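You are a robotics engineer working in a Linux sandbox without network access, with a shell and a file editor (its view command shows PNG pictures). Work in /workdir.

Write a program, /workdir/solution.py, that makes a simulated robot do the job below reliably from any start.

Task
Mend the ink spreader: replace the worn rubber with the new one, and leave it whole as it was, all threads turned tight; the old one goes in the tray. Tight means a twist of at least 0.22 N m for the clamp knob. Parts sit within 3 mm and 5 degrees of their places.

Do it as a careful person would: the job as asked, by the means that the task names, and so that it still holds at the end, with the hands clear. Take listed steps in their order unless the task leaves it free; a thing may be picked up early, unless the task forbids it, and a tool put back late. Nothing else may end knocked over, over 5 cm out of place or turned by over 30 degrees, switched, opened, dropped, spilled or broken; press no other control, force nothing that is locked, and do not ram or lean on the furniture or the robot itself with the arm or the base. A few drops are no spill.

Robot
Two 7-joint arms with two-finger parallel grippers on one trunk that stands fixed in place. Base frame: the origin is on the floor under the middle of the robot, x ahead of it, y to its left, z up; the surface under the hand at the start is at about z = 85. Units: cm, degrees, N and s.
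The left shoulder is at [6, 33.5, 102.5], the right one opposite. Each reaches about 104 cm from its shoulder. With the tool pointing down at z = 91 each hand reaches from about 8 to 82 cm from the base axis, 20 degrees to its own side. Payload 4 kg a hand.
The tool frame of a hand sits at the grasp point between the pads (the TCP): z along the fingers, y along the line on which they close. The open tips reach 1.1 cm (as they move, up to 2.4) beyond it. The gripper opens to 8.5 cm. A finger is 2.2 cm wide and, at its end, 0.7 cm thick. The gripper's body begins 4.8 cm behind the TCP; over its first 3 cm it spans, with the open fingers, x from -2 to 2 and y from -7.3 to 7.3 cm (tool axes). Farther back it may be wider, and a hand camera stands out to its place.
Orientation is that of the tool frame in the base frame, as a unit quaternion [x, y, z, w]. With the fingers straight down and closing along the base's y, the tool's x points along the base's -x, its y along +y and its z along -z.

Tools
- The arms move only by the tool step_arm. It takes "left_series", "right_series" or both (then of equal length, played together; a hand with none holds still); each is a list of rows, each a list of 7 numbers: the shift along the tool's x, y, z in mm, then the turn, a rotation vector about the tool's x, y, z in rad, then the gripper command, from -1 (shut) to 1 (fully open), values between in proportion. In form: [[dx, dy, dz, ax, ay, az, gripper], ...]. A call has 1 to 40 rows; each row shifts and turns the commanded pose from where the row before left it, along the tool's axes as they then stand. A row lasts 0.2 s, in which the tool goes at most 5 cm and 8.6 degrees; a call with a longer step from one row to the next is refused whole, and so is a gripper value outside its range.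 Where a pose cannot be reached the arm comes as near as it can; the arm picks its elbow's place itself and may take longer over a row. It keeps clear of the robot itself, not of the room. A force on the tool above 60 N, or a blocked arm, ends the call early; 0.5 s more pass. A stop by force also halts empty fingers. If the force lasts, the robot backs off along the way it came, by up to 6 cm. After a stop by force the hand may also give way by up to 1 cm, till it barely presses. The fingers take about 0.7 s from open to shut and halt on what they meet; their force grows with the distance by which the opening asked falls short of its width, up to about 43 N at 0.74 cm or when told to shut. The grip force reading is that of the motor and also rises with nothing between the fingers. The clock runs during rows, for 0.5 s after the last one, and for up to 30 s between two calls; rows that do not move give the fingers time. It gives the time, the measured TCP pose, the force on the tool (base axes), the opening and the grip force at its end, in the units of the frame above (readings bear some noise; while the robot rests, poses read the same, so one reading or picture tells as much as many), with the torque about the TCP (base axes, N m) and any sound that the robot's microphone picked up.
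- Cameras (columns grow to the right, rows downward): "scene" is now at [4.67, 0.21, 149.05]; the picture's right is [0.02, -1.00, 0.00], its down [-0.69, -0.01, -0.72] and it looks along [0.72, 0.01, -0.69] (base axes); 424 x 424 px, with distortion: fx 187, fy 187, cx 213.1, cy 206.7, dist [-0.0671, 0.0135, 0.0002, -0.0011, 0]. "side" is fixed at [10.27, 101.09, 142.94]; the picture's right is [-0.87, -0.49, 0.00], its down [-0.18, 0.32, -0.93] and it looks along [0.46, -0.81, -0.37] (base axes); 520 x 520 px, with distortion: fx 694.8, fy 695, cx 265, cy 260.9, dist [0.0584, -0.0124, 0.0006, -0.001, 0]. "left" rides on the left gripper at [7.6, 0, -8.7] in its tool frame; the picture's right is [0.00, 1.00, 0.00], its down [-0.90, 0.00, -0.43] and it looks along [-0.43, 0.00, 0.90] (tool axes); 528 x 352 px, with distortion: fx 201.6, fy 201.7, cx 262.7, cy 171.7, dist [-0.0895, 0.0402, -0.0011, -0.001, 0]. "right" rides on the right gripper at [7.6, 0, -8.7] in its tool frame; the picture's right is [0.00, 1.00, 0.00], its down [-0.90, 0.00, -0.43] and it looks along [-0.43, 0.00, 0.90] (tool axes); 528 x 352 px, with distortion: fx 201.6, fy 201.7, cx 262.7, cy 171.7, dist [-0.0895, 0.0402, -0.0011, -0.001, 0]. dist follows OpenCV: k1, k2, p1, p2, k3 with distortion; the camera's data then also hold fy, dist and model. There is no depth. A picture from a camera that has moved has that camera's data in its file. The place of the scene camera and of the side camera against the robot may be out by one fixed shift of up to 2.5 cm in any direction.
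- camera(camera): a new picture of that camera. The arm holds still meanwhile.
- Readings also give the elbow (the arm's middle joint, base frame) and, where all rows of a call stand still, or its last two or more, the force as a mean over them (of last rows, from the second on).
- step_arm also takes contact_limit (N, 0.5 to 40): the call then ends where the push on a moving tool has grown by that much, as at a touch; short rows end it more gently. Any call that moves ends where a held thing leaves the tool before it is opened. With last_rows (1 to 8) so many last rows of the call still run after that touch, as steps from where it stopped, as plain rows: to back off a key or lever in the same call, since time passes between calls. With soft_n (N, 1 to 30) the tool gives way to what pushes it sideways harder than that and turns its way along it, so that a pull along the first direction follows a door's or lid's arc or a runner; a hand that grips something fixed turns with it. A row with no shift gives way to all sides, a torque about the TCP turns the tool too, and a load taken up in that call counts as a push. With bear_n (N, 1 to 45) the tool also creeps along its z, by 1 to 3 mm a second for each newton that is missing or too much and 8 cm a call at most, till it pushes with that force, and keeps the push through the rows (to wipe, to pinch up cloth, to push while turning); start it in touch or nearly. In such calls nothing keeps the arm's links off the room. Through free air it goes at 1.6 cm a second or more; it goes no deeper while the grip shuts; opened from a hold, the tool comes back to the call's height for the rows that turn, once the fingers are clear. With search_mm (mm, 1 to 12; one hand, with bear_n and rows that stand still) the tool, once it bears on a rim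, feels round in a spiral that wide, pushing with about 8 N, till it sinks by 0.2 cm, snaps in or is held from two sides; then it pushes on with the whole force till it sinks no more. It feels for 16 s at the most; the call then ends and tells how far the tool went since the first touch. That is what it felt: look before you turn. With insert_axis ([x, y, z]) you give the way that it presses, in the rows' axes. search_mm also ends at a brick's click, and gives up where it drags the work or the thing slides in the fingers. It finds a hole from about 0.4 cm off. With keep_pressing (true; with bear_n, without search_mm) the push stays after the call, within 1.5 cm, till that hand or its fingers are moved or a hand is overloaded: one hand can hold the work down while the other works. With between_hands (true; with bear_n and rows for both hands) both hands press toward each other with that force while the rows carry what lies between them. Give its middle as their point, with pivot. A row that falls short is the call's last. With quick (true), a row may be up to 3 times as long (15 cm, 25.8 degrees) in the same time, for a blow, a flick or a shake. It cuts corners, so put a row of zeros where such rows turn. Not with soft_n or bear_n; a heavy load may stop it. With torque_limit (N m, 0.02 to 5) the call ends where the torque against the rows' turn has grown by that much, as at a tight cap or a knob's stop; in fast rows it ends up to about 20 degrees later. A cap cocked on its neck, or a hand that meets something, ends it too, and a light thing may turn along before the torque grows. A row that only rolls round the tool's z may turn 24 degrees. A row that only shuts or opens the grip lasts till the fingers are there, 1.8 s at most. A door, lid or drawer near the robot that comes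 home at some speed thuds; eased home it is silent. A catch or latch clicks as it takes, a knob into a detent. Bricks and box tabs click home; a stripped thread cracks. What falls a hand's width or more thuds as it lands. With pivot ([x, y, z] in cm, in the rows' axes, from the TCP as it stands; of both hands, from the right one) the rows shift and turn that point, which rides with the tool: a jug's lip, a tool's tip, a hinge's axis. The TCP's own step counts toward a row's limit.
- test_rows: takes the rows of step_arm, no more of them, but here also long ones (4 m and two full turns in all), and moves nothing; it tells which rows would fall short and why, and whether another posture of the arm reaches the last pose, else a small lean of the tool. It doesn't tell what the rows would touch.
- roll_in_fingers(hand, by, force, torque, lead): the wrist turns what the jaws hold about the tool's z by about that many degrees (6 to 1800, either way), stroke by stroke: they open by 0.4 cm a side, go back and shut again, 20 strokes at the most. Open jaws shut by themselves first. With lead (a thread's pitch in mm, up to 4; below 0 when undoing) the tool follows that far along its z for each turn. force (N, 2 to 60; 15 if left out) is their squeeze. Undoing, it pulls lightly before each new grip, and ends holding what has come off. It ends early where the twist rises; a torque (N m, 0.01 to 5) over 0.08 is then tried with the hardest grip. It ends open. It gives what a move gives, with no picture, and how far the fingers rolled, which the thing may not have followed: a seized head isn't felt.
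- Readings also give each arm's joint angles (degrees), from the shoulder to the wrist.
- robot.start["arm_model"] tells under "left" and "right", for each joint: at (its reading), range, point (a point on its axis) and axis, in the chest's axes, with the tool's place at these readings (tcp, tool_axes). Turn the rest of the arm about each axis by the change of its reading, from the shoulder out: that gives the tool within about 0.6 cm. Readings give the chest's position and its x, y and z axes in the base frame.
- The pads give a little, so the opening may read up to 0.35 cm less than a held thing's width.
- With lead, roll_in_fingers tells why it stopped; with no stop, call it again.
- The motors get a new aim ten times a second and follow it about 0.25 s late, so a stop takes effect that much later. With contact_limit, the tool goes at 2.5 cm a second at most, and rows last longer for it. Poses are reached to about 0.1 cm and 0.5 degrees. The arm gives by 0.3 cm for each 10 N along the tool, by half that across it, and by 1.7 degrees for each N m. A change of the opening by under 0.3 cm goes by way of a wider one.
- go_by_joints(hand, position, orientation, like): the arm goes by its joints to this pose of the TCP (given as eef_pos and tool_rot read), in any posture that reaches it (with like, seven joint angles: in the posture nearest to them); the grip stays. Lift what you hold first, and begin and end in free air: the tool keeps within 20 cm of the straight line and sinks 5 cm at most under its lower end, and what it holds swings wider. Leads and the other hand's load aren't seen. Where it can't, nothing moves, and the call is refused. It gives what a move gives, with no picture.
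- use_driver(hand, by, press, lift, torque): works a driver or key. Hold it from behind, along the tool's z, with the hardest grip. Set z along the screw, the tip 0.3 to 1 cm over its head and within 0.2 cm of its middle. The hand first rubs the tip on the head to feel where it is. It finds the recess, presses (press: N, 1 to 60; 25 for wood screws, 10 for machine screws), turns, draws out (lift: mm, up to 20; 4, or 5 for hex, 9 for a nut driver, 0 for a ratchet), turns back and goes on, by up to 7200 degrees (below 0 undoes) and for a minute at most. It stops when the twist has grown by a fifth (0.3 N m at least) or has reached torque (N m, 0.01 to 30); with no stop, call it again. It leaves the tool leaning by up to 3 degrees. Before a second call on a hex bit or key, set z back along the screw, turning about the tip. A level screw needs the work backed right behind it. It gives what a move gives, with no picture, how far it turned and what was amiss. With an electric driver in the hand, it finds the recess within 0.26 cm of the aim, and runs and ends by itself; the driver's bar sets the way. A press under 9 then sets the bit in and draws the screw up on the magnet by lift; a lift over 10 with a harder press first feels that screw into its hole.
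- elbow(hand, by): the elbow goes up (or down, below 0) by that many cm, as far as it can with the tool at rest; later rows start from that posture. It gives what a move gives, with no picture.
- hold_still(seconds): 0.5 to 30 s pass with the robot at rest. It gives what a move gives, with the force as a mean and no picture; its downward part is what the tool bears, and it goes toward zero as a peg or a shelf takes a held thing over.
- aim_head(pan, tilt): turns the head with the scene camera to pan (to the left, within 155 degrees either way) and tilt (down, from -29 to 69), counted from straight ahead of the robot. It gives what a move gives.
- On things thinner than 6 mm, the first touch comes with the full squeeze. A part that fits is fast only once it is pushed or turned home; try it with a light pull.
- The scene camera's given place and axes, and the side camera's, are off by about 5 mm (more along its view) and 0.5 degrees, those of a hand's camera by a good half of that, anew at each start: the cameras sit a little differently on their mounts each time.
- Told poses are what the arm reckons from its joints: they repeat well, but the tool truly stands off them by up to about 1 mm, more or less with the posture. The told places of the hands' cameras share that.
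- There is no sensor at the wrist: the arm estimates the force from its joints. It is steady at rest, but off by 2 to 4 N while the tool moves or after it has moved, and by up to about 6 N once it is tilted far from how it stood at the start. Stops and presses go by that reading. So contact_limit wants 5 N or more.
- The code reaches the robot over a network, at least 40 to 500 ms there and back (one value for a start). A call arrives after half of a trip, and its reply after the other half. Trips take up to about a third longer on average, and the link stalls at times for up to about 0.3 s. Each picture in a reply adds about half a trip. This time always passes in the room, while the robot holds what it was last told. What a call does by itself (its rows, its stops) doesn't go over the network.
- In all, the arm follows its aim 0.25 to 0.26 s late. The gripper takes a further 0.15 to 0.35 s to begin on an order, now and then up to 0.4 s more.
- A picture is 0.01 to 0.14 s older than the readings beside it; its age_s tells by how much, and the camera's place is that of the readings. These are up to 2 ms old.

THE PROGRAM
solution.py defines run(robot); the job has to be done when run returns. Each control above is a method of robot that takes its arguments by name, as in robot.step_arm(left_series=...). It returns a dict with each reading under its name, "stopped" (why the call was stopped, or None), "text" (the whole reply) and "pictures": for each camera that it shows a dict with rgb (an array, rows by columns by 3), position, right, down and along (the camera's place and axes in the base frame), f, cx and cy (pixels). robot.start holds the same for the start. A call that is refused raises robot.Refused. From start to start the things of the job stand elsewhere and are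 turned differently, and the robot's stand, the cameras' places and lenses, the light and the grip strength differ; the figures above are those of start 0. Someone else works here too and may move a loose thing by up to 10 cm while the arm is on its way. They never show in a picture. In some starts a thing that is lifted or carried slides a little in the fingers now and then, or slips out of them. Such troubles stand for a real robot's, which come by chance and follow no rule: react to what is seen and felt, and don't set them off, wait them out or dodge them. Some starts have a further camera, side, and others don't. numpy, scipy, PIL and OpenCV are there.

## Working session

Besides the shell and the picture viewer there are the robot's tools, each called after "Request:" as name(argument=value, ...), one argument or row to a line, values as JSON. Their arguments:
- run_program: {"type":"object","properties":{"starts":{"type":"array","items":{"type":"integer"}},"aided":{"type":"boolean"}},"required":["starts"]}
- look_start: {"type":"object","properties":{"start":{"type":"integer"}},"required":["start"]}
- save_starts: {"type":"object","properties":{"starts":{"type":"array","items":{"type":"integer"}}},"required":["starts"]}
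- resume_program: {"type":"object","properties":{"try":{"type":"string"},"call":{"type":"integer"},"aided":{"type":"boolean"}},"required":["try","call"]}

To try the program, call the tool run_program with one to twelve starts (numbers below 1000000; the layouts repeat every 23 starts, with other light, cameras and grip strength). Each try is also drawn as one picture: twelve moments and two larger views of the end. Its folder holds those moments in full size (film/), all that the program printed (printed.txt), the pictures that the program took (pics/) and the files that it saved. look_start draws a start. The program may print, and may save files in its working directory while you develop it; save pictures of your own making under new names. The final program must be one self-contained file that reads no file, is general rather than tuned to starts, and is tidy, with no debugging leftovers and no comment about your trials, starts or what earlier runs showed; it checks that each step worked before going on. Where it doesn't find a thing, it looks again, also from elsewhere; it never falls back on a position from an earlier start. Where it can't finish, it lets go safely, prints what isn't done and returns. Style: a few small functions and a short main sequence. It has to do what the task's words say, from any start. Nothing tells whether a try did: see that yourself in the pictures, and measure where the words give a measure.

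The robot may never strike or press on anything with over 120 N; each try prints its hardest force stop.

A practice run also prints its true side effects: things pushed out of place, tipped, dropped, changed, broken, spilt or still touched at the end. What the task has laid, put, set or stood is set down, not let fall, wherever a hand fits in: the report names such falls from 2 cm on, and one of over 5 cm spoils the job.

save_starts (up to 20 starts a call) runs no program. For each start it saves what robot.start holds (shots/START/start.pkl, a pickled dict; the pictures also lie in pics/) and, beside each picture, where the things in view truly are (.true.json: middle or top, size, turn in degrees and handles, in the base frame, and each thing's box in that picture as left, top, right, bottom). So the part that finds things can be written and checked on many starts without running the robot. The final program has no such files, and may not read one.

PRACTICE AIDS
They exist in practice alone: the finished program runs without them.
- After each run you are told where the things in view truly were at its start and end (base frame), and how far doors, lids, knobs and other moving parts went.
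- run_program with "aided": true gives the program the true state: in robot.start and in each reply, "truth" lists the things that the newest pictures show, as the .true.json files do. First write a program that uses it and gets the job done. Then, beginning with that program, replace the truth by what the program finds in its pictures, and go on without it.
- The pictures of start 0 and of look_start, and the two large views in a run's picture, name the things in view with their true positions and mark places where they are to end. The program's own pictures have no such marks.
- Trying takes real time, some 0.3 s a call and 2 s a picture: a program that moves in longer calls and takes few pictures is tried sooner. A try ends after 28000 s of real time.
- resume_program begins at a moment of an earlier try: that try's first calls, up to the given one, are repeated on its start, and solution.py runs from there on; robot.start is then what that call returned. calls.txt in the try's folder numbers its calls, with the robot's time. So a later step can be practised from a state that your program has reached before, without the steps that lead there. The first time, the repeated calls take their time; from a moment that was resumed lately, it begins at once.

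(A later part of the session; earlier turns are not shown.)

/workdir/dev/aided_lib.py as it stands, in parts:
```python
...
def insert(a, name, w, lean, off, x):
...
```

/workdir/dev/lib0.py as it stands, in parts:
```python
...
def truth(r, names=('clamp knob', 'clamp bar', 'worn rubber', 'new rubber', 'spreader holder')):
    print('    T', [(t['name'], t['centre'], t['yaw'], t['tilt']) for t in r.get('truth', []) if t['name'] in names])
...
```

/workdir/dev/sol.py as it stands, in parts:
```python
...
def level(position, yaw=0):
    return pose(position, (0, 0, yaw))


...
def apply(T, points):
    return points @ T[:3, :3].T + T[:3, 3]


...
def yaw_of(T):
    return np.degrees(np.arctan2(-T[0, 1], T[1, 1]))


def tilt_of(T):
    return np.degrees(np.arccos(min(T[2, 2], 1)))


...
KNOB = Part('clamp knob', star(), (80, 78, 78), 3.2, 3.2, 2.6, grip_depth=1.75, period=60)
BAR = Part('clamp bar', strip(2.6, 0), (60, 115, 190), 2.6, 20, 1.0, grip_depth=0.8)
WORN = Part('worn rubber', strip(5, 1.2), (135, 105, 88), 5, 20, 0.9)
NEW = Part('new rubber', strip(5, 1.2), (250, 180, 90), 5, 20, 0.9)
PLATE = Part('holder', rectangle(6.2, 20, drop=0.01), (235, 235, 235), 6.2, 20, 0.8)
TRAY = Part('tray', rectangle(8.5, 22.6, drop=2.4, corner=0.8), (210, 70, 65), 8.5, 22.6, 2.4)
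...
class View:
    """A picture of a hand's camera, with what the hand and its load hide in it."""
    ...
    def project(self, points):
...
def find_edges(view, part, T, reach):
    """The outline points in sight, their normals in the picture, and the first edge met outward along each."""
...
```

```bash
cd /workdir && cut -c1-330 runs/016_start0/trace.txt | sed -n 1,260p | grep -v "travel" | tail -n +40 | head -130
```

```text
 21 PIC survey  | T new [72.0, -23.0, 87.4] 0.0/0 bar [62.0, 1.0, 88.4] 0.0/0 knob [62.0, 1.0, 90.2] 0.0/0 worn [60.8, 1.0, 87.4] 0.0/0 holder [64.7, 1.0, 87.9] 0.0/0 tray [73.5, 25.0, 87.4] 0.0/0
 23 PIC survey  | T new [72.0, -23.0, 87.4] 0.0/0 bar [62.0, 1.0, 88.4] 0.0/0 knob [62.0, 1.0, 90.2] 0.0/0 worn [60.8, 1.0, 87.4] 0.0/0 holder [64.7, 1.0, 87.9] 0.0/0 tray [73.5, 25.0, 87.4] 0.0/0
 25 PIC survey  | T new [72.0, -23.0, 87.4] 0.0/0 bar [62.0, 1.0, 88.4] 0.0/0 knob [62.0, 1.0, 90.2] 0.0/0 worn [60.8, 1.0, 87.4] 0.0/0 holder [64.7, 1.0, 87.9] 0.0/0 tray [73.5, 25.0, 87.4] 0.0/0
 27 PIC survey  | T new [72.0, -23.0, 87.4] 0.0/0 bar [62.0, 1.0, 88.4] 0.0/0 knob [62.0, 1.0, 90.2] 0.0/0 worn [60.8, 1.0, 87.4] 0.0/0 holder [64.7, 1.0, 87.9] 0.0/0 tray [73.5, 25.0, 87.4] 0.0/0
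      calibrate [0.15, 0.15, 0.09, -0.02, 0.31, -0.27] [62.05 0.97 88.95 | 0.2 0.3] 0.32
 30 PIC survey  | T new [72.0, -23.0, 87.4] 0.0/0 bar [62.0, 1.0, 88.4] 0.0/0 knob [62.0, 1.0, 90.2] 0.0/0 worn [60.8, 1.0, 87.4] 0.0/0 holder [64.7, 1.0, 87.9] 0.0/0 tray [73.5, 25.0, 87.4] 0.0/0
 32 PIC survey  | T new [72.0, -23.0, 87.4] 0.0/0 bar [62.0, 1.0, 88.4] 0.0/0 knob [62.0, 1.0, 90.2] 0.0/0 worn [60.8, 1.0, 87.4] 0.0/0 holder [64.7, 1.0, 87.9] 0.0/0 tray [73.5, 25.0, 87.4] 0.0/0
 34 PIC survey  | T new [72.0, -23.0, 87.4] 0.0/0 bar [62.0, 1.0, 88.4] 0.0/0 knob [62.0, 1.0, 90.2] 0.0/0 worn [60.8, 1.0, 87.4] 0.0/0 holder [64.7, 1.0, 87.9] 0.0/0 tray [73.5, 25.0, 87.4] 0.0/0
 36 PIC survey  | T new [72.0, -23.0, 87.4] 0.0/0 bar [62.0, 1.0, 88.4] 0.0/0 knob [62.0, 1.0, 90.2] 0.0/0 worn [60.8, 1.0, 87.4] 0.0/0 holder [64.7, 1.0, 87.9] 0.0/0 tray [73.5, 25.0, 87.4] 0.0/0
      calibrate [0.06, -0.11, -0.17, -0.14, 0.1, -0.11] [61.95 1.06 88.95 | -0.1 0.3] 0.41
 39 PIC locate<undo_knob  | T new [72.0, -23.0, 87.4] 0.0/0 bar [62.0, 1.0, 88.4] 0.0/0 knob [62.0, 1.0, 90.2] 0.0/0 worn [60.8, 1.0, 87.4] 0.0/0 holder [64.7, 1.0, 87.9] 0.0/0 tray [73.5, 25.0, 87.4] 0.0/0
      search clamp knob [62.04 0.96 91.55 | 0.4 0.0] 0.8
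 41 PIC locate<straddle<undo_knob  | T new [72.0, -23.0, 87.4] 0.0/0 bar [62.0, 1.0, 88.4] 0.0/0 knob [62.0, 1.0, 90.2] 0.0/0 worn [60.8, 1.0, 87.4] 0.0/0 holder [64.7, 1.0, 87.9] 0.0/0 tray [73.5, 25.0, 87.4] 0.0/0
      search clamp knob [62.07 0.97 91.55 | 0.2 0.0] 0.8
 42 t87 l [62.06, 0.94, 95.57] az 270.0 op 4.51 F [-0.7, 0.0, 0.2] Mz 0.03 move<reach<straddle<undo_knob   
 43 t88 l [62.05, 1.02, 94.43] az 270.0 op 4.51 F [-0.6, -0.7, -0.2] Mz -0.03 move<lower<straddle<undo_knob   
 44 PIC straddle<undo_knob  | T new [72.0, -23.0, 87.4] 0.0/0 bar [62.0, 1.0, 88.4] 0.0/0 knob [62.0, 1.0, 90.2] 0.0/0 worn [60.8, 1.0, 87.4] 0.0/0 holder [64.7, 1.0, 87.9] 0.0/0 tray [73.5, 25.0, 87.4] 0.0/0
      fit clamp knob [62.02 0.95 91.55 | 0.1 0.0] [0.8  0.89]
 45 t89 l [62.02, 0.9, 94.36] az 270.6 op 4.51 F [0.6, -0.2, 0.5] Mz 0.04 move<reach<straddle<undo_knob   
 46 t92 l [62.01, 0.89, 92.18] az 270.0 op 4.51 F [-0.3, -0.4, 0.3] Mz 0.3 move<lower<straddle<undo_knob   
 47 t156 l [61.96, 0.85, 92.43] az 140.2 op 4.77 F [-0.3, 1.0, 0.2] Mz 0.03 roll<undo_knob  -770.0 
 48 t231 l [61.97, 0.97, 92.69] az 140.5 op 4.77 F [0.1, -0.2, 1.5] Mz 0.05 roll<undo_knob  -720.0 
 49 t302 l [61.98, 0.93, 93.5] az 140.3 op 3.20 F [0.9, 0.5, 0.7] Mz -0.22 roll<undo_knob it has come off its thread and is still held -720.0 
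 50 t303 l [61.98, 0.95, 93.85] az 140.3 op 3.20 F [0.7, 0.7, 0.9] Mz -0.26 move<rise<fetch<lay_aside   
      best_fit clamp knob [61.97 1.16 93.22 | -129.3 0.7] 0.61
      best_fit clamp knob [61.87 1.21 93.22 | -131.5 0.7] 0.65
 51 PIC fetch<lay_aside load [61.97 1.16 93.22 | -129.3 0.7] hold [0.15, -0.16, -0.63, 0.51, -0.13, 90.42] | T new [72.0, -23.0, 87.4] 0.0/0 bar [62.0, 1.1, 88.4] 0.0/0 knob [62.0, 1.0, 91.7] 50.0/0 worn [60.8, 1.1, 87.4] 0.0/0 holder [64.7, 1.1, 87.9] 0.0/0 tray [73.5, 25.0, 87.4] 0.0/0
 52 t309 l [53.6, 17.27, 93.91] az 270.0 op 3.20 F [0.2, 0.6, 0.2] Mz 0.0 move<reach<bring<lay_aside   
      best_fit clamp knob [53.59 17.16 93.28 | 3.9 0.2] 0.55
      best_fit clamp knob [53.59 17.16 93.28 | 3.9 0.2] 0.55
 53 PIC bring<lay_aside load [53.59 17.16 93.28 | 3.9 0.2] hold [0.1, -0.0, -0.63, 0.51, -0.15, 93.92] | T new [72.0, -23.0, 87.4] 0.0/0 bar [62.0, 1.1, 88.4] 0.0/0 knob [53.6, 17.4, 91.7] 180.0/1 worn [60.8, 1.1, 87.4] 0.0/0 holder [64.7, 1.1, 87.9] 0.0/0 tray [73.5, 25.0, 87.4] 0.0/0
 54 t310 l [53.58, 17.19, 93.74] az 266.5 op 3.20 F [0.7, 0.2, -0.1] Mz 0.08 move<reach<bring<lay_aside   
 55 t312 l [53.44, 17.15, 93.94] az 266.5 op 3.20 F [0.5, -0.1, 0.1] Mz -0.02 move<reach<bring<lay_aside   
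      best_fit clamp knob [53.44 17.09 93.31 | -3.8 0.1] 0.64
      best_fit clamp knob [53.46 17.10 93.31 | -4.9 0.1] 0.73
 56 PIC bring<lay_aside load [53.46 17.10 93.31 | -4.9 0.1] hold [0.05, 0.03, -0.63, 0.51, -0.12, 88.6] | T new [72.0, -23.0, 87.4] 0.0/0 bar [62.0, 1.1, 88.4] 0.0/0 knob [53.4, 17.3, 91.8] 177.0/1 worn [60.8, 1.1, 87.4] 0.0/0 holder [64.7, 1.1, 87.9] 0.0/0 tray [73.5, 25.0, 87.4] 0.0/0
 57 t313 l [53.5, 17.1, 93.92] az 271.9 op 3.20 F [0.6, 0.9, 0.7] Mz -0.12 move<reach<bring<lay_aside   
      best_fit clamp knob [53.58 16.96 93.29 | 1.4 0.3] 0.6
      best_fit clamp knob [53.57 16.95 93.30 | 1.4 0.3] 0.63
 58 PIC bring<lay_aside load [53.58 16.96 93.29 | 1.4 0.3] hold [0.14, 0.07, -0.63, 0.51, -0.12, 89.44] | T new [72.0, -23.0, 87.4] 0.0/0 bar [62.0, 1.1, 88.4] 0.0/0 knob [53.5, 17.2, 91.7] 182.0/1 worn [60.8, 1.1, 87.4] 0.0/0 holder [64.7, 1.1, 87.9] 0.0/0 tray [73.5, 25.0, 87.4] 0.0/0
 59 t318 l [53.46, 17.25, 89.7] az 270.9 op 3.20 F [-0.7, -0.6, 1.0] Mz 0.19 move<lower<set_down<lay_aside stopped in row 19 (left hand): the force on the tool changed by as much as was asked; the   
 60 t319 l [53.46, 17.25, 89.7] az 270.9 op 4.16 F [-0.7, -0.6, 0.9] Mz 0.18 open_to<release<lay_aside   
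 61 t321 l [53.4, 17.19, 95.64] az 270.9 op 4.16 F [-0.5, 0.3, 1.2] Mz -0.1 move<rise<release<lay_aside   
 63 PIC locate<straddle<fetch<lay_aside  | T new [72.0, -23.0, 87.4] 0.0/0 bar [62.0, 1.1, 88.4] 0.0/0 knob [53.3, 17.4, 87.5] 181.0/0 worn [60.8, 1.1, 87.4] 0.0/0 holder [64.7, 1.1, 87.9] 0.0/0 tray [73.5, 25.0, 87.4] 0.0/0
      search clamp bar [62.00 1.03 88.95 | 0.2 0.0] 0.8
 64 t325 l [62.08, 1.07, 95.62] az 270.2 op 3.87 F [0.1, -1.1, 1.5] Mz 0.0 move<reach<straddle<fetch<lay_aside   
 65 t327 l [61.97, 1.1, 91.78] az 270.2 op 3.87 F [-0.8, -0.1, -0.2] Mz 0.17 move<lower<straddle<fetch<lay_aside   
 66 PIC straddle<fetch<lay_aside  | T new [72.0, -23.0, 87.4] 0.0/0 bar [62.0, 1.1, 88.4] 0.0/0 knob [53.3, 17.4, 87.5] 181.0/0 worn [60.8, 1.1, 87.4] 0.0/0 holder [64.7, 1.1, 87.9] 0.0/0 tray [73.5, 25.0, 87.4] 0.0/0
      fit clamp bar [62.03 1.03 88.95 | 0.2 0.0] [0.9  0.73]
 67 t328 l [62.05, 0.97, 91.95] az 270.2 op 3.87 F [-0.5, 0.2, -0.6] Mz -0.03 move<reach<straddle<fetch<lay_aside   
 68 t329 l [62.05, 1.03, 91.81] az 270.2 op 3.87 F [-0.2, -0.4, 0.1] Mz 0.04 move<reach<straddle<fetch<lay_aside   
 69 t331 l [62.03, 1.05, 90.63] az 270.2 op 3.87 F [0.6, -0.2, 0.4] Mz 0.03 move<lower<straddle<fetch<lay_aside   
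 70 t332 l [62.0, 1.04, 90.63] az 270.2 op 2.59 F [-0.1, 0.0, 0.0] Mz 0.02 open_to<fetch<lay_aside   
 71 t334 l [62.01, 1.03, 93.31] az 270.2 op 2.59 F [0.5, 0.5, -1.0] Mz -0.05 move<rise<fetch<lay_aside   
      best_fit clamp bar [62.03 1.01 91.65 | 0.2 0.3] 1.0
 72 PIC fetch<lay_aside load [62.03 1.01 91.65 | 0.2 0.3] hold [0.01, 0.03, -1.66, 0.77, 0.15, 90.04] | T new [72.0, -23.0, 87.4] 0.0/0 bar [62.0, 1.0, 91.1] 0.0/0 knob [53.3, 17.4, 87.5] 181.0/0 worn [60.8, 1.1, 87.4] 0.0/0 holder [64.7, 1.1, 87.9] 0.0/0 tray [73.5, 25.0, 87.4] 0.0/0
 73 t336 l [53.37, 1.07, 93.28] az 270.2 op 2.59 F [0.5, -0.1, -1.2] Mz -0.06 move<reach<bring<lay_aside   
      best_fit clamp bar [53.40 1.04 91.68 | 0.2 0.2] 1.0
 74 PIC bring<lay_aside load [53.40 1.04 91.68 | 0.2 0.2] hold [0.02, 0.04, -1.6, 0.65, 0.01, 90.08] | T new [72.0, -23.0, 87.4] 0.0/0 bar [53.4, 1.1, 91.1] 0.0/0 knob [53.3, 17.4, 87.5] 181.0/0 worn [60.8, 1.1, 87.4] 0.0/0 holder [64.7, 1.1, 87.9] 0.0/0 tray [73.5, 25.0, 87.4] 0.0/0
 75 t340 l [53.47, 1.06, 88.92] az 269.7 op 2.59 F [0.2, -1.6, 0.6] Mz 0.2 move<lower<set_down<lay_aside stopped in row 20 (left hand): the force on the tool changed by as much as was asked; the   
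 76 t342 l [53.47, 1.06, 88.92] az 269.7 op 3.68 F [-0.1, -1.4, 0.1] Mz 0.13 open_to<release<lay_aside   
 77 t344 l [53.37, 1.05, 95.54] az 269.7 op 3.65 F [0.0, 0.1, 0.0] Mz 0.0 move<rise<release<lay_aside   
 79 PIC locate<scrap_worn_rubber  | T new [72.0, -23.0, 87.4] 0.0/0 bar [53.4, 1.1, 86.7] 0.0/0 knob [53.3, 17.4, 87.5] 181.0/0 worn [60.8, 1.1, 87.4] 0.0/0 holder [64.7, 1.1, 87.9] 0.0/0 tray [73.5, 25.0, 87.4] 0.0/0
      search worn rubber [60.83 1.02 87.95 | 0.2 0.0] 0.87
 81 PIC locate<straddle<fetch<scrap_worn_rubber  | T new [72.0, -23.0, 87.4] 0.0/0 bar [53.4, 1.1, 86.7] 0.0/0 knob [53.3, 17.4, 87.5] 181.0/0 worn [60.8, 1.1, 87.4] 0.0/0 holder [64.7, 1.1, 87.9] 0.0/0 tray [73.5, 25.0, 87.4] 0.0/0
      search worn rubber [60.82 1.01 87.95 | 0.2 0.0] 0.88
 82 t348 l [60.8, 1.01, 95.63] az 270.5 op 6.32 F [-1.6, 0.4, 1.2] Mz 0.11 move<reach<straddle<fetch<scrap_worn_rubber   
 83 t351 l [60.85, 1.03, 90.56] az 270.0 op 6.32 F [0.3, -0.5, 0.4] Mz 0.1 move<lower<straddle<fetch<scrap_worn_rubber   
 84 PIC straddle<fetch<scrap_worn_rubber  | T new [72.0, -23.0, 87.4] 0.0/0 bar [53.4, 1.1, 86.7] 0.0/0 knob [53.3, 17.4, 87.5] 181.0/0 worn [60.8, 1.1, 87.4] 0.0/0 holder [64.7, 1.1, 87.9] 0.0/0 tray [73.5, 25.0, 87.4] 0.0/0
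      fit worn rubber [60.83 1.02 87.95 | 0.2 0.0] [0.95 0.72]
 85 t352 l [60.84, 1.0, 90.53] az 270.0 op 6.32 F [0.1, -0.3, 0.2] Mz 0.11 move<reach<straddle<fetch<scrap_worn_rubber   
 86 t354 l [60.83, 0.99, 89.36] az 270.5 op 6.32 F [0.1, 0.7, 0.4] Mz 0.23 move<lower<straddle<fetch<scrap_worn_rubber   
 87 t356 l [60.82, 0.99, 89.44] az 270.5 op 4.99 F [-0.4, 0.9, 0.8] Mz 0.05 open_to<fetch<scrap_worn_rubber   
 88 t358 l [60.82, 1.03, 93.07] az 270.5 op 4.99 F [-0.5, 0.7, -0.6] Mz -0.16 move<rise<fetch<scrap_worn_rubber   
      best_fit worn rubber [60.87 1.07 91.57 | 0.2 0.2] 0.87
 89 PIC fetch<scrap_worn_rubber load [60.87 1.07 91.57 | 0.2 0.2] hold [-0.04, 0.05, -1.5, -0.05, 0.04, 89.73] | T new [72.0, -23.0, 87.4] 0.0/0 bar [53.4, 1.1, 86.7] 0.0/0 knob [53.3, 17.4, 87.5] 181.0/0 worn [60.8, 1.1, 91.1] 0.0/1 holder [64.7, 1.1, 87.9] 0.0/0 tray [73.5, 25.0, 87.4] 0.0/0
 90 t361 l [66.26, 22.79, 93.06] az 270.2 op 4.99 F [0.9, -1.0, -1.3] Mz 0.12 move<reach<bring<scrap_worn_rubber   
      best_fit worn rubber [66.31 22.87 91.62 | -0.1 0.0] 0.8
 91 PIC bring<scrap_worn_rubber load [66.31 22.87 91.62 | -0.1 0.0] hold [-0.07, 0.05, -1.44, -0.17, -0.1, 89.72] | T new [72.0, -23.0, 87.4] 0.0/0 bar [53.4, 1.1, 86.7] 0.0/0 knob [53.3, 17.4, 87.5] 181.0/0 worn [66.2, 22.9, 91.1] 0.0/0 tray [73.5, 25.0, 87.4] 0.0/0 holder [64.7, 1.1, 87.9] 0.0/0
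      best_fit tray [73.62 24.95 88.66 | 0.3 0.0] 0.9
      search tray [73.62 24.95 88.66 | 0.3 0.0] 0.9
 92 t363 l [73.56, 24.81, 93.03] az 270.5 op 4.99 F [-0.4, 0.0, -0.9] Mz -0.02 move<reach<bring<scrap_worn_rubber   
      best_fit worn rubber [73.60 24.90 91.68 | 0.4 0.1] 0.89
 93 PIC bring<scrap_worn_rubber load [73.60 24.90 91.68 | 0.4 0.1] hold [-0.09, 0.04, -1.35, -0.08, 0.0, 89.87] | T new [72.0, -23.0, 87.4] 0.0/0 bar [53.4, 1.1, 86.7] 0.0/0 knob [53.3, 17.4, 87.5] 181.0/0 worn [73.5, 24.9, 91.0] 0.0/0 tray [73.5, 25.0, 87.4] 0.0/0 holder [64.7, 1.1, 87.9] 0.0/0
      fit tray [73.64 24.95 88.66 | -0.1 0.0] [0.52 0.  ]
 94 t367 l [73.57, 24.85, 90.07] az 270.6 op 4.99 F [0.3, -0.2, -0.3] Mz 0.2 move<lower<scrap_worn_rubber   
 95 t368 l [73.58, 24.84, 90.1] az 270.6 op 5.63 F [0.4, -0.2, 0.8] Mz 0.12 open_to<release<scrap_worn_rubber   
 96 t370 l [73.53, 24.86, 95.48] az 270.6 op 5.63 F [0.8, -0.7, -0.5] Mz -0.01 move<rise<release<scrap_worn_rubber   
 98 PIC locate<scrap_worn_rubber  | T new [72.0, -23.0, 87.4] 0.0/0 bar [53.4, 1.1, 86.7] 0.0/0 knob [53.3, 17.4, 87.5] 181.0/0 worn [73.6, 24.9, 87.0] 1.0/0 tray [73.6, 25.0, 87.4] 0.0/0 holder [64.7, 1.1, 87.9] 0.0/0
      search worn rubber [73.60 28.88 87.56 | -0.3 0.0] 0.6
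      search worn rubber [73.83 27.31 86.86 | -0.2 7.0] 0.61
      search worn rubber [73.74 24.85 87.67 | -179.0 1.4] 0.7
      search worn rubber [73.74 24.86 87.68 | 1.1 1.3] 0.89
      search worn rubber [73.65 25.03 88.16 | 0.5 2.3] 0.8
      search worn rubber [73.72 25.22 88.85 | 1.3 7.0] 0.7
      search worn rubber [73.78 25.29 89.22 | -178.4 9.2] 0.69
      search worn rubber [74.04 25.39 90.53 | -0.2 1.3] 0.68
101 PIC locate<seat  | T new [72.0, -23.0, 87.4] 0.0/0 bar [53.4, 1.1, 86.7] 0.0/0 knob [53.3, 17.4, 87.5] 181.0/0 worn [73.6, 24.9, 87.0] 1.0/0 holder [64.7, 1.1, 87.9] 0.0/0 tray [73.6, 25.0, 87.4] 0.0/0
      search holder [62.41 1.07 87.05 | -0.2 0.0] 0.99
104 PIC locate<straddle<fetch<seat  | T new [72.0, -23.0, 87.4] 0.0/0 bar [53.4, 1.1, 86.7] 0.0/0 knob [53.3, 17.4, 87.5] 181.0/0 worn [73.6, 24.9, 87.0] 1.0/0 holder [64.7, 1.1, 87.9] 0.0/0 tray [73.6, 25.0, 87.4] 0.0/0
      search new rubber [71.97 -22.98 87.89 | -0.2 0.0] 1.0
105 t385 r [71.98, -23.05, 95.58] az 89.8 op 6.32 F [-0.7, 0.8, 1.7] Mz 0.14 move<reach<straddle<fetch<seat   
106 t388 r [71.97, -22.96, 90.45] az 89.8 op 6.32 F [-0.8, 0.4, 1.4] Mz 0.14 move<lower<straddle<fetch<seat   
107 PIC straddle<fetch<seat  | T new [72.0, -23.0, 87.4] 0.0/0 bar [53.4, 1.1, 86.7] 0.0/0 knob [53.3, 17.4, 87.5] 181.0/0 worn [73.6, 24.9, 87.0] 1.0/0 holder [64.7, 1.1, 87.9] 0.0/0 tray [73.6, 25.0, 87.4] 0.0/0
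      fit new rubber [71.95 -22.96 87.89 | -0.2 0.0] [0.97 0.83]
108 t389 r [72.0, -22.94, 90.62] az 89.8 op 6.32 F [0.4, 0.0, 0.3] Mz 0.18 move<reach<straddle<fetch<seat   
109 t390 r [71.98, -22.92, 90.47] az 89.4 op 6.32 F [1.5, 1.2, 0.9] Mz 0.01 move<reach<straddle<fetch<seat   
110 t392 r [71.93, -22.95, 89.33] az 89.8 op 6.32 F [0.6, 0.8, 1.1] Mz 0.19 move<lower<straddle<fetch<seat   
111 t393 r [71.92, -22.99, 89.3] az 89.8 op 4.99 F [1.1, 0.5, -0.1] Mz 0.15 open_to<fetch<seat   
112 t396 r [71.93, -22.94, 93.05] az 89.8 op 4.99 F [-0.3, 1.0, 0.0] Mz -0.09 move<rise<fetch<seat   
      best_fit new rubber [71.87 -23.00 91.74 | -0.2 0.1] 0.99
113 PIC fetch<seat load [71.87 -23.00 91.74 | -0.2 0.1] hold [-0.06, 0.06, -1.31, -0.04, -0.05, -90.01] | T new [71.9, -23.0, 91.2] 0.0/0 bar [53.4, 1.1, 86.7] 0.0/0 knob [53.3, 17.4, 87.5] 181.0/0 worn [73.6, 24.9, 87.0] 1.0/0 holder [64.7, 1.1, 87.9] 0.0/0 tray [73.6, 25.0, 87.4] 0.0/0
114 t399 r [60.85, 1.08, 92.72] az 89.8 op 4.99 F [0.2, 1.4, -0.2] Mz 0.09 move<reach<bring<seat   
115 t400 r [60.68, 1.22, 92.84] az 89.9 op 4.99 F [-0.4, 2.4, -0.4] Mz 0.14 move<reach<bring<seat   
116 t401 r [60.79, 1.09, 92.9] az 89.4 op 4.99 F [-0.6, 1.8, 0.6] Mz 0.32 move<reach<bring<seat   
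      best_fit new rubber [60.73 1.08 91.61 | -0.7 0.4] 0.9
117 PIC bring<seat load [60.73 1.08 91.61 | -0.7 0.4] hold [-0.01, 0.07, -1.29, 0.05, -0.1, -90.05] | T new [60.8, 1.1, 91.1] -1.0/0 bar [53.4, 1.1, 86.7] 0.0/0 knob [53.3, 17.4, 87.5] 181.0/0 worn [73.6, 24.9, 87.0] 1.0/0 holder [64.7, 1.1, 87.9] 0.0/0 tray [73.6, 25.0, 87.4] 0.0/0
      fit holder [62.28 1.09 87.05 | -0.9 0.0] [0.84 0.25]
118 t402 r [60.82, 1.11, 92.2] az 89.8 op 4.99 F [-0.6, 0.9, 1.2] Mz 0.15 move<reach<seat   
119 t403 r [60.73, 1.11, 92.32] az 89.8 op 4.99 F [0.0, 1.3, 1.2] Mz -0.04 move<reach<seat   
120 t404 r [60.71, 1.01, 92.26] az 89.8 op 4.99 F [-0.5, 0.8, 0.2] Mz 0.03 move<reach<seat   
121 t407 r [60.83, 1.1, 89.28] az 89.8 op 4.99 F [-1.6, 0.1, 2.2] Mz 0.17 move<lower<set_down<seat stopped in row 14 (right hand): the force on the tool changed by as much as was asked; the  
122 t409 r [60.78, 1.14, 89.31] az 89.8 op 6.05 F [-0.8, 0.4, 0.8] Mz 0.18 open_to<release<seat   
123 t411 r [60.78, 1.15, 95.58] az 89.8 op 6.05 F [-0.1, 1.2, 1.8] Mz -0.01 move<rise<release<seat   
125 PIC locate<seat  | T new [60.7, 1.1, 87.4] 0.0/0 bar [53.4, 1.1, 86.7] 0.0/0 knob [53.3, 17.4, 87.5] 181.0/0 worn [73.6, 24.9, 87.0] 1.0/0 holder [64.7, 1.1, 87.9] 0.0/0 tray [73.6, 25.0, 87.4] 0.0/0
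      search new rubber [60.69 1.17 87.95 | -0.2 0.0] 0.96
128 PIC locate<seat  | T new [60.7, 1.1, 87.4] 0.0/0 bar [53.4, 1.1, 86.7] 0.0/0 knob [53.3, 17.4, 87.5] 181.0/0 worn [73.6, 24.9, 87.0] 1.0/0 holder [64.7, 1.1, 87.9] 0.0/0 tray [73.6, 25.0, 87.4] 0.0/0
      search new rubber [60.79 1.09 87.95 | 0.1 0.0] 0.93
131 PIC locate<straddle<fetch<seat  | T new [60.7, 1.1, 87.4] 0.0/0 bar [53.4, 1.1, 86.7] 0.0/0 knob [53.3, 17.4, 87.5] 181.0/0 worn [73.6, 24.9, 87.0] 1.0/0 holder [64.7, 1.1, 87.9] 0.0/0 tray [73.6, 25.0, 87.4] 0.0/0
      search clamp bar [53.51 1.04 87.32 | -0.2 0.0] 0.98
```

```bash
cd /workdir && cat > dev/tr.sh <<'EOF'
#!/bin/bash
# usage: tr.sh run from to  (compact trace)
awk -v a=$2 -v b=$3 '{ if ($1 ~ /^[0-9]+$/) n=$1; if (n>=a && n<=b) print }' runs/$1/trace.txt | sed -e 's/ | T .*//' -e 's/stopped in row/STOP/' -e 's/the force on the tool changed by as much as was asked.*//' -e 's/move<//' | cut -c1-${4:-170}
EOF
chmod +x dev/tr.sh; awk '{ if ($1 ~ /^[0-9]+$/) n=$1; if (n>=131 && n<=160) print }' runs/016_start0/trace.txt | sed -e 's/new \[.*bar/bar/' -e 's/knob \[.*//' | cut -c1-200; echo; grep -n '!!!' runs/016_start*/trace.txt
```

```text
131 PIC locate<straddle<fetch<seat  | T bar [53.4, 1.1, 86.7] 0.0/0 
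      search clamp bar [53.51 1.04 87.32 | -0.2 0.0] 0.98
132 t423 l [53.64, 0.97, 95.55] az 269.6 op 3.92 F [0.2, 0.5, 1.2] Mz 0.02 move<reach<straddle<fetch<seat   
133 t426 l [53.51, 1.16, 90.24] az 269.6 op 3.92 F [-1.7, 0.0, 1.0] Mz 0.09 move<lower<straddle<fetch<seat   
134 PIC straddle<fetch<seat  | T bar [55.3, -5.5, 86.7] 0.0/0 
      fit clamp bar [53.50 1.25 87.32 | -0.6 0.0] [0.1  0.08]
!!! Trouble: the clamp bar is no longer where it was seen.
135 t428 l [53.47, 1.11, 95.69] az 269.6 op 3.92 F [0.3, -0.9, 0.2] Mz -0.16 move<rise<tidy_hands   
136 t430 l [60.78, 1.15, 95.46] az 270.4 op 8.48 F [0.3, -0.6, -0.4] Mz 0.04 move<reach<travel<locate<seat   
137 PIC locate<seat  | T bar [55.3, -5.5, 86.7] 0.0/0 
      search new rubber [60.79 1.09 87.95 | 0.1 0.0] 0.88
138 t431 l [53.53, 1.07, 95.55] az 269.9 op 8.48 F [0.5, -0.6, 0.4] Mz -0.21 move<reach<travel<locate<straddle<fetch<seat   
139 PIC locate<straddle<fetch<seat  | T bar [55.3, -5.5, 86.7] 0.0/0 
      search clamp bar [55.44 -5.50 87.32 | -0.1 0.0] 1.0
140 t433 l [55.47, -5.62, 95.6] az 269.8 op 8.48 F [-0.4, -0.4, -0.1] Mz 0.08 move<reach<travel<locate<straddle<fetch<seat   
141 PIC locate<straddle<fetch<seat  | T bar [55.3, -5.5, 86.7] 0.0/0 
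      search clamp bar [55.36 -5.49 87.32 | -0.1 0.0] 1.0
142 t436 l [42.03, 36.06, 106.99] az 269.9 op 8.48 F [0.9, 0.8, 0.6] Mz -0.03 move<reach<travel<park<use<straddle<fetch<seat   
143 t440 r [55.36, -5.41, 106.85] az 89.8 op 3.97 F [0.3, 1.6, 0.8] Mz 0.05 move<reach<straddle<fetch<seat   
144 t447 r [55.37, -5.55, 90.19] az 89.7 op 3.97 F [0.9, 3.5, 0.7] Mz 0.09 move<lower<straddle<fetch<seat   
145 PIC straddle<fetch<seat  | T bar [55.3, -5.5, 86.7] 0.0/0 
      fit clamp bar [55.31 -5.43 87.32 | -0.5 0.0] [1. 1.]
146 t448 r [55.29, -5.29, 90.33] az 89.8 op 3.97 F [0.3, 1.1, 1.9] Mz 0.1 move<reach<straddle<fetch<seat   
147 t449 r [55.41, -5.49, 90.16] az 89.7 op 3.97 F [-0.5, 1.5, 1.4] Mz 0.12 move<reach<straddle<fetch<seat   
148 t450 r [55.25, -5.49, 90.27] az 89.2 op 3.97 F [0.3, 0.4, 0.6] Mz 0.17 move<reach<straddle<fetch<seat   
149 t452 r [55.28, -5.44, 89.57] az 89.7 op 3.97 F [-1.4, 1.4, 1.7] Mz 0.12 move<lower<straddle<fetch<seat stopped in row 5 (right hand): the force on the tool changed by as much as was asked; the   
150 t453 r [55.29, -5.43, 89.57] az 89.7 op 3.97 F [-1.0, 1.8, 3.3] Mz 0.1 move<lower<straddle<fetch<seat stopped in row 3 (right hand): the force on the tool changed by as much as was asked; the   
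!!! Trouble: the fingers met something beside the clamp bar.
151 t455 r [55.28, -5.48, 95.5] az 89.7 op 3.97 F [-0.1, -0.1, -0.1] Mz -0.03 move<rise<tidy_hands   
152 t457 r [60.77, 1.08, 95.5] az 90.1 op 8.51 F [0.0, -0.2, 0.1] Mz 0.01 move<reach<travel<locate<seat   
153 PIC locate<seat  | T bar [55.3, -5.5, 86.7] 0.0/0 
      search new rubber [60.69 1.16 87.95 | -0.2 0.0] 0.94
154 t458 r [55.29, -5.37, 95.66] az 89.6 op 8.51 F [1.2, 1.9, 0.5] Mz 0.08 move<reach<travel<locate<straddle<fetch<seat   
155 PIC locate<straddle<fetch<seat  | T bar [55.3, -5.5, 86.7] 0.0/0 
      search clamp bar [55.32 -5.38 87.32 | -0.5 0.0] 1.0
156 t460 r [55.39, -5.36, 95.6] az 89.6 op 3.92 F [0.3, 1.1, 0.7] Mz 0.05 move<reach<straddle<fetch<seat   
157 t463 r [55.29, -5.38, 90.2] az 89.1 op 3.92 F [-1.1, 2.5, 1.2] Mz 0.08 move<lower<straddle<fetch<seat   
158 PIC straddle<fetch<seat  | T bar [55.3, -5.5, 86.7] 0.0/0 
      fit clamp bar [55.29 -5.42 87.32 | -0.5 0.0] [1. 1.]
159 t464 r [55.29, -5.49, 90.21] az 89.6 op 3.92 F [-0.2, 1.9, -0.3] Mz -0.07 move<reach<straddle<fetch<seat   
160 t466 r [55.18, -5.37, 89.55] az 89.6 op 3.92 F [-1.9, 0.2, 3.3] Mz -0.05 move<lower<straddle<fetch<seat stopped in row 6 (right hand): the force on the tool changed by as much as was asked; the   

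runs/016_start0/trace.txt:209:!!! Trouble: the clamp bar is no longer where it was seen.
runs/016_start0/trace.txt:230:!!! Trouble: the fingers met something beside the clamp bar.
runs/016_start0/trace.txt:245:!!! Trouble: the fingers met something beside the clamp bar.
runs/016_start0/trace.txt:262:!!! Trouble: the fingers met something beside the clamp bar.
runs/016_start0/trace.txt:277:!!! Trouble: the fingers met something beside the clamp bar.
runs/016_start0/trace.txt:279:!!! Not done: fit the clamp bar; start the clamp knob on its thread; tighten the clamp knob.
runs/016_start1/trace.txt:204:!!! Trouble: the clamp bar is no longer where it was seen.
runs/016_start1/trace.txt:223:!!! Trouble: the fingers met something beside the clamp bar.
runs/016_start1/trace.txt:240:!!! Trouble: the fingers met something beside the clamp bar.
runs/016_start1/trace.txt:256:!!! Trouble: the fingers met something beside the clamp bar.
runs/016_start1/trace.txt:271:!!! Trouble: the fingers met something beside the clamp bar.
runs/016_start1/trace.txt:273:!!! Not done: fit the clamp bar; start the clamp knob on its thread; tighten the clamp knob.
runs/016_start2/trace.txt:52:!!! Trouble: the left camera could not be calibrated.
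runs/016_start2/trace.txt:128:!!! Trouble: something lies where the clamp knob was to be put.
runs/016_start2/trace.txt:139:!!! Trouble: something lies where the clamp knob was to be put.
runs/016_start2/trace.txt:150:!!! Trouble: something lies where the clamp knob was to be put.
runs/016_start2/trace.txt:160:!!! Trouble: something lies where the clamp knob was to be put.
runs/016_start2/trace.txt:170:!!! Trouble: something lies where the clamp knob was to be put.
runs/016_start2/trace.txt:171:!!! Not done: lay the clamp knob aside; take the clamp bar off; put the worn rubber in the tray; fit the new rubber; fit the clamp bar; start the clamp knob on its thread; tighten the clamp knob.
runs/016_start5/trace.txt:65:!!! Trouble: the right camera could not be calibrated.
runs/016_start5/trace.txt:305:!!! The spreader is mended.
runs/016_start6/trace.txt:232:!!! Trouble: the clamp knob is no longer where it was seen.
runs/016_start6/trace.txt:282:!!! The spreader is mended.
runs/016_start8/trace.txt:80:!!! Trouble: the clamp knob does not come off.
runs/016_start8/trace.txt:284:!!! The spreader is mended.
```

View /workdir/runs/016_start0/film.png

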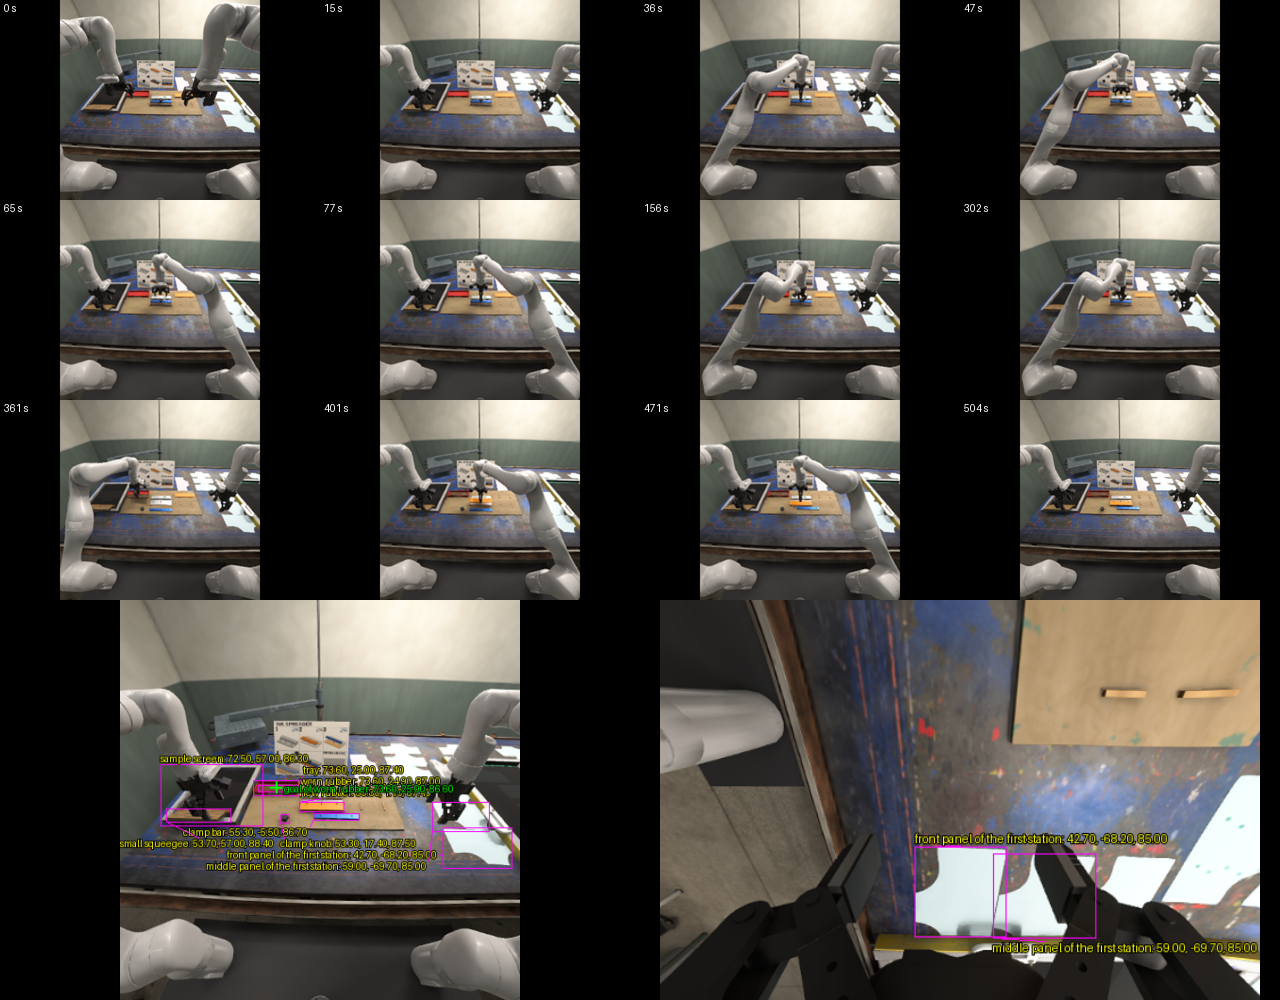

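```bash
cd /workdir && cat dev/d2.py; awk '{ if ($1 ~ /^[0-9]+$/) n=$1; if (n>=66 && n<=86) print }' runs/016_start2/trace.txt | sed -e 's/new \[.*knob/knob/' -e 's/worn \[.*//' | cut -c1-220; for s in 0 1 5 6; do grep -B3 'no longer' runs/016_start$s/trace.txt | grep PIC | sed -e 's/.*| T//' -e 's/worn.*//'; done
```

```text
import sys; sys.path.insert(0,'dev')
import pickle, time
from sol import *
np.set_printoptions(precision=2,suppress=True,linewidth=200)
NAME={KNOB:'clamp knob',BAR:'clamp bar',WORN:'worn rubber',NEW:'new rubber',PLATE:'spreader holder',TRAY:'tray'}
def load(run):
    out={}
    for tag,r in pickle.load(open(f'runs/{run}/log.pkl','rb')):
        cam,pic=list(r['pictures'].items())[0]; st=r['state']
        if cam not in('left','right'): continue
        tool=np.eye(4); tool[:3,:3]=Rotation.from_quat(st[cam+'_tool_rot']).as_matrix(); tool[:3,3]=st[cam+'_eef_pos']
        v=View(pic,tool,st[cam+'_opening'],np.zeros(6)); v.cam=cam; v.truth={t['name']:t for t in r.get('truth',[]) if 'centre' in t}
        while tag in out: tag+='2'
        out[tag]=v
    return out
def true_pose(v,part):
    t=v.truth[NAME[part]]; c=np.array(t['centre']); c[2]+=t['size'][2]/2
    if part is PLATE: c+= [-2.2,0,-2.6]
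    return level(c,t['yaw']+90)
def calibrated(st,show=False):
    D=load(f'008_start{st}'); M={}
    for h in ('left','right'):
        vs=[D[f'cal{k}{h}'] for k in (3,0,1,2)]; T0=true_pose(vs[0],BAR)
        M[h],T,e=calibrate(vs,pose((.3,-.3,0))@T0)
        if show: print(st,h,M[h],T[:3,3]-T0[:3,3],'%.2f'%e)
    for v in D.values(): v.eye=nudged(v.told,M[v.cam])
    return D
def save(f, im): cv2.imwrite(f, np.ascontiguousarray(im[..., ::-1]))
def draw(v,part,T,sc=2):
    im=cv2.resize(v.picture['rgb'],None,fx=sc,fy=sc,interpolation=cv2.INTER_CUBIC)
    local,_,n,tg,found=find_edges(v,part,T,2.5)
    for p,q,f in zip(v.project(apply(T,local)),tg,found):
        cv2.circle(im,tuple(np.round((p+.5)*sc-.5).astype(int).tolist()),1,(0,255,0) if f and np.linalg.norm(p-q)<1 else (255,0,255),-1)
    return im
 66 t136 l [61.9, 5.9, 94.21] az 268.7 op 4.51 F [0.7, 1.9, 0.5] Mz -0.03 move<reach<straddle<undo_knob   
 67 t137 l [61.92, 5.91, 94.35] az 269.2 op 4.51 F [0.8, 1.1, -0.3] Mz -0.03 move<reach<straddle<undo_knob   
 68 t140 l [61.97, 5.94, 92.06] az 268.7 op 4.51 F [1.5, 0.8, 1.6] Mz 0.11 move<lower<straddle<undo_knob   
 69 t205 l [61.97, 6.05, 92.31] az 148.4 op 4.76 F [1.1, 0.8, -0.4] Mz 0.05 roll<undo_knob  -780.0 
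 70 t278 l [61.9, 6.01, 92.57] az 148.4 op 4.76 F [-0.1, 0.3, -0.6] Mz 0.1 roll<undo_knob  -720.0 
 71 t350 l [61.93, 5.95, 93.39] az 148.5 op 3.19 F [0.6, 0.8, -2.6] Mz 0.05 roll<undo_knob it has come off its thread and is still held -720.0 
 72 t351 l [61.91, 5.97, 93.73] az 148.6 op 3.19 F [0.5, 0.8, -1.0] Mz -0.03 move<rise<fetch<lay_aside   
      best_fit clamp knob [61.80 5.97 93.12 | -118.9 0.2] 0.54
      best_fit clamp knob [62.58 5.50 93.11 | -121.5 0.2] 0.61
 73 PIC fetch<lay_aside load [62.58 5.50 93.11 | -121.5 0.2] hold [-0.82, 0.05, -0.61, 0.13, -0.13, 89.94] | T knob [61.9, 5.9, 91.7] 58.0/1 
 74 t358 l [53.54, 21.14, 93.76] az 270.3 op 3.19 F [-0.3, 1.6, 0.3] Mz 0.11 move<reach<bring<lay_aside   
      best_fit clamp knob [53.55 21.79 93.14 | -1.6 0.2] 0.66
 75 PIC bring<lay_aside load [53.55 21.79 93.14 | -1.6 0.2] hold [-0.65, 0.02, -0.62, 0.13, -0.12, 88.05] | T knob [53.5, 21.1, 91.7] 180.0/1 
 76 t363 l [53.48, 21.3, 89.99] az 271.3 op 3.19 F [1.0, 1.6, 2.3] Mz 0.03 move<lower<set_down<lay_aside stopped in row 18 (left hand): the force on the tool changed by as much as was asked; the   
 77 t364 l [53.5, 21.27, 90.0] az 271.9 op 3.19 F [0.8, 1.7, 1.6] Mz 0.04 move<lower<set_down<lay_aside stopped in row 3 (left hand): the force on the tool changed by as much as was asked; the c  
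!!! Trouble: something lies where the clamp knob was to be put.
 78 t367 l [53.49, 21.21, 93.73] az 271.8 op 3.19 F [0.6, 0.7, -1.6] Mz 0.08 move<rise<fetch<lay_aside   
      best_fit clamp knob [53.52 21.58 93.12 | -0.4 0.5] 0.56
      best_fit clamp knob [53.49 20.85 93.11 | 1.3 0.5] 0.57
 79 PIC fetch<lay_aside load [53.52 21.58 93.12 | -0.4 0.5] hold [-0.36, 0.04, -0.62, 0.13, -0.12, 87.81] | T knob [53.5, 21.2, 91.2] 182.0/1 
 80 t368 l [53.59, 21.64, 93.78] az 269.8 op 3.19 F [1.7, 1.0, 0.2] Mz 0.03 move<reach<bring<lay_aside   
      best_fit clamp knob [53.62 22.01 93.16 | -2.2 0.4] 0.64
      best_fit clamp knob [53.62 22.01 93.16 | -2.2 0.4] 0.64
 81 PIC bring<lay_aside load [53.62 22.01 93.16 | -2.2 0.4] hold [-0.38, 0.04, -0.62, 0.13, -0.12, 87.98] | T knob [53.6, 21.6, 91.3] 180.0/1 
 82 t373 l [53.53, 21.61, 90.0] az 269.9 op 3.19 F [0.2, 1.0, 1.5] Mz 0.08 move<lower<set_down<lay_aside stopped in row 18 (left hand): the force on the tool changed by as much as was asked; the   
 83 t374 l [53.55, 21.61, 90.0] az 269.9 op 3.19 F [0.2, 0.9, 1.5] Mz 0.11 move<lower<set_down<lay_aside stopped in row 3 (left hand): the force on the tool changed by as much as was asked; the c  
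!!! Trouble: something lies where the clamp knob was to be put.
 84 t377 l [53.57, 21.61, 93.74] az 269.9 op 3.19 F [1.1, 1.9, -0.8] Mz 0.06 move<rise<fetch<lay_aside   
      best_fit clamp knob [53.62 21.99 93.12 | -2.3 0.2] 0.6
      best_fit clamp knob [53.62 21.99 93.12 | -2.3 0.2] 0.6
 85 PIC fetch<lay_aside load [53.62 21.99 93.12 | -2.3 0.2] hold [-0.38, 0.05, -0.61, 0.13, -0.12, 87.76] | T knob [53.6, 21.6, 91.3] 180.0/1 
 86 t378 l [53.58, 21.48, 93.72] az 269.9 op 3.19 F [1.4, 2.7, -0.2] Mz 0.07 move<reach<bring<lay_aside   
      best_fit clamp knob [53.62 21.89 93.10 | -2.4 0.2] 0.63
      best_fit clamp knob [53.62 21.89 93.10 | -2.4 0.2] 0.63
 new [60.7, 1.1, 87.4] 0.0/0 bar [55.3, -5.5, 86.7] 0.0/0 knob [53.3, 17.4, 87.5] 181.0/0 
 new [60.8, 1.0, 87.4] 0.0/0 bar [56.0, -5.5, 86.7] 0.0/0 knob [53.5, 17.2, 87.5] 176.0/0 
 new [60.7, -9.0, 87.4] 0.0/0 bar [62.0, -9.0, 88.4] 0.0/0 knob [56.8, -29.9, 87.5] 2.0/0 
```

```bash
cd /workdir && cat > dev/d3.py <<'EOF'
import sys; sys.path.insert(0,'dev')
import pickle, time
from sol import *
np.set_printoptions(precision=2,suppress=True,linewidth=200)
NAME={KNOB:'clamp knob',BAR:'clamp bar',WORN:'worn rubber',NEW:'new rubber',PLATE:'spreader holder',TRAY:'tray'}
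PART={p.name:p for p in NAME}
def load(run):
    out={}
    with open(f'runs/{run}/log.pkl','rb') as f:
        while True:
            try: r=pickle.load(f)
            except EOFError: break
            v=View(r['picture'],r['tool'],r['opening'],r['mount'])
            v.load=r['load'] and (PART[r['load'][0]],r['load'][1]); v.truth=r['truth']; v.who=r['who']; v.cam=r['cam']; v.n=r['n']
            out[r['n']]=v
    return out
def true_pose(v,part):
    t=v.truth[NAME[part]]; c=np.array(t['centre']); c[2]+=part.height/2
    if part is PLATE: c+= [-2.2,0,-1.3]
    return level(c,t['yaw']+90)
def S(T): return '[%.2f %.2f %.2f | %.1f %.1f]' % (*T[:3, 3], yaw_of(T), tilt_of(T))
def save(f, im): cv2.imwrite(f, np.ascontiguousarray(im[..., ::-1]))
def draw(v,part=None,T=None,sc=2,box=None,gamma=1):
    im=cv2.resize(np.uint8(255*(v.picture['rgb']/255)**gamma),None,fx=sc,fy=sc,interpolation=cv2.INTER_CUBIC)
    if part:
        local,_,n,tg,found=find_edges(v,part,T,2.5)
        for p,q,f in zip(v.project(apply(T,local)),tg,found):
            cv2.circle(im,tuple(np.round((p+.5)*sc-.5).astype(int).tolist()),1,(0,255,0) if f and np.linalg.norm(p-q)<1 else (255,0,255),-1)
    if box: im=im[box[1]*sc:box[3]*sc,box[0]*sc:box[2]*sc]
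    return im
def grid(ims,cols):
    ims=list(ims)
    while len(ims)%cols: ims.append(0*ims[0])
    return np.vstack([np.hstack(ims[i:i+cols]) for i in range(0,len(ims),cols)])
EOF
cat > dev/t.py <<'EOF'
from d3 import *
ims=[]
for run,ns in (('016_start2',(73,75,79,81)),('016_start0',(51,53))):
    D=load(run)
    for n in ns:
        v=D[n]; ims.append(draw(v,KNOB,true_pose(v,KNOB),4,(213,175,313,285),0.6))
save('dev/a.png',grid(ims,3))
EOF
cd /workdir && PYTHONPATH=dev python dev/t.py
```

```text
Traceback (most recent call last):
  File "/workdir/dev/t.py", line 1, in <module>
    from d3 import *
  File "/workdir/dev/d3.py", line 3, in <module>
    from sol import *
  File "/workdir/dev/sol.py", line 9, in <module>
    import cv2
ModuleNotFoundError: No module named 'cv2'
```

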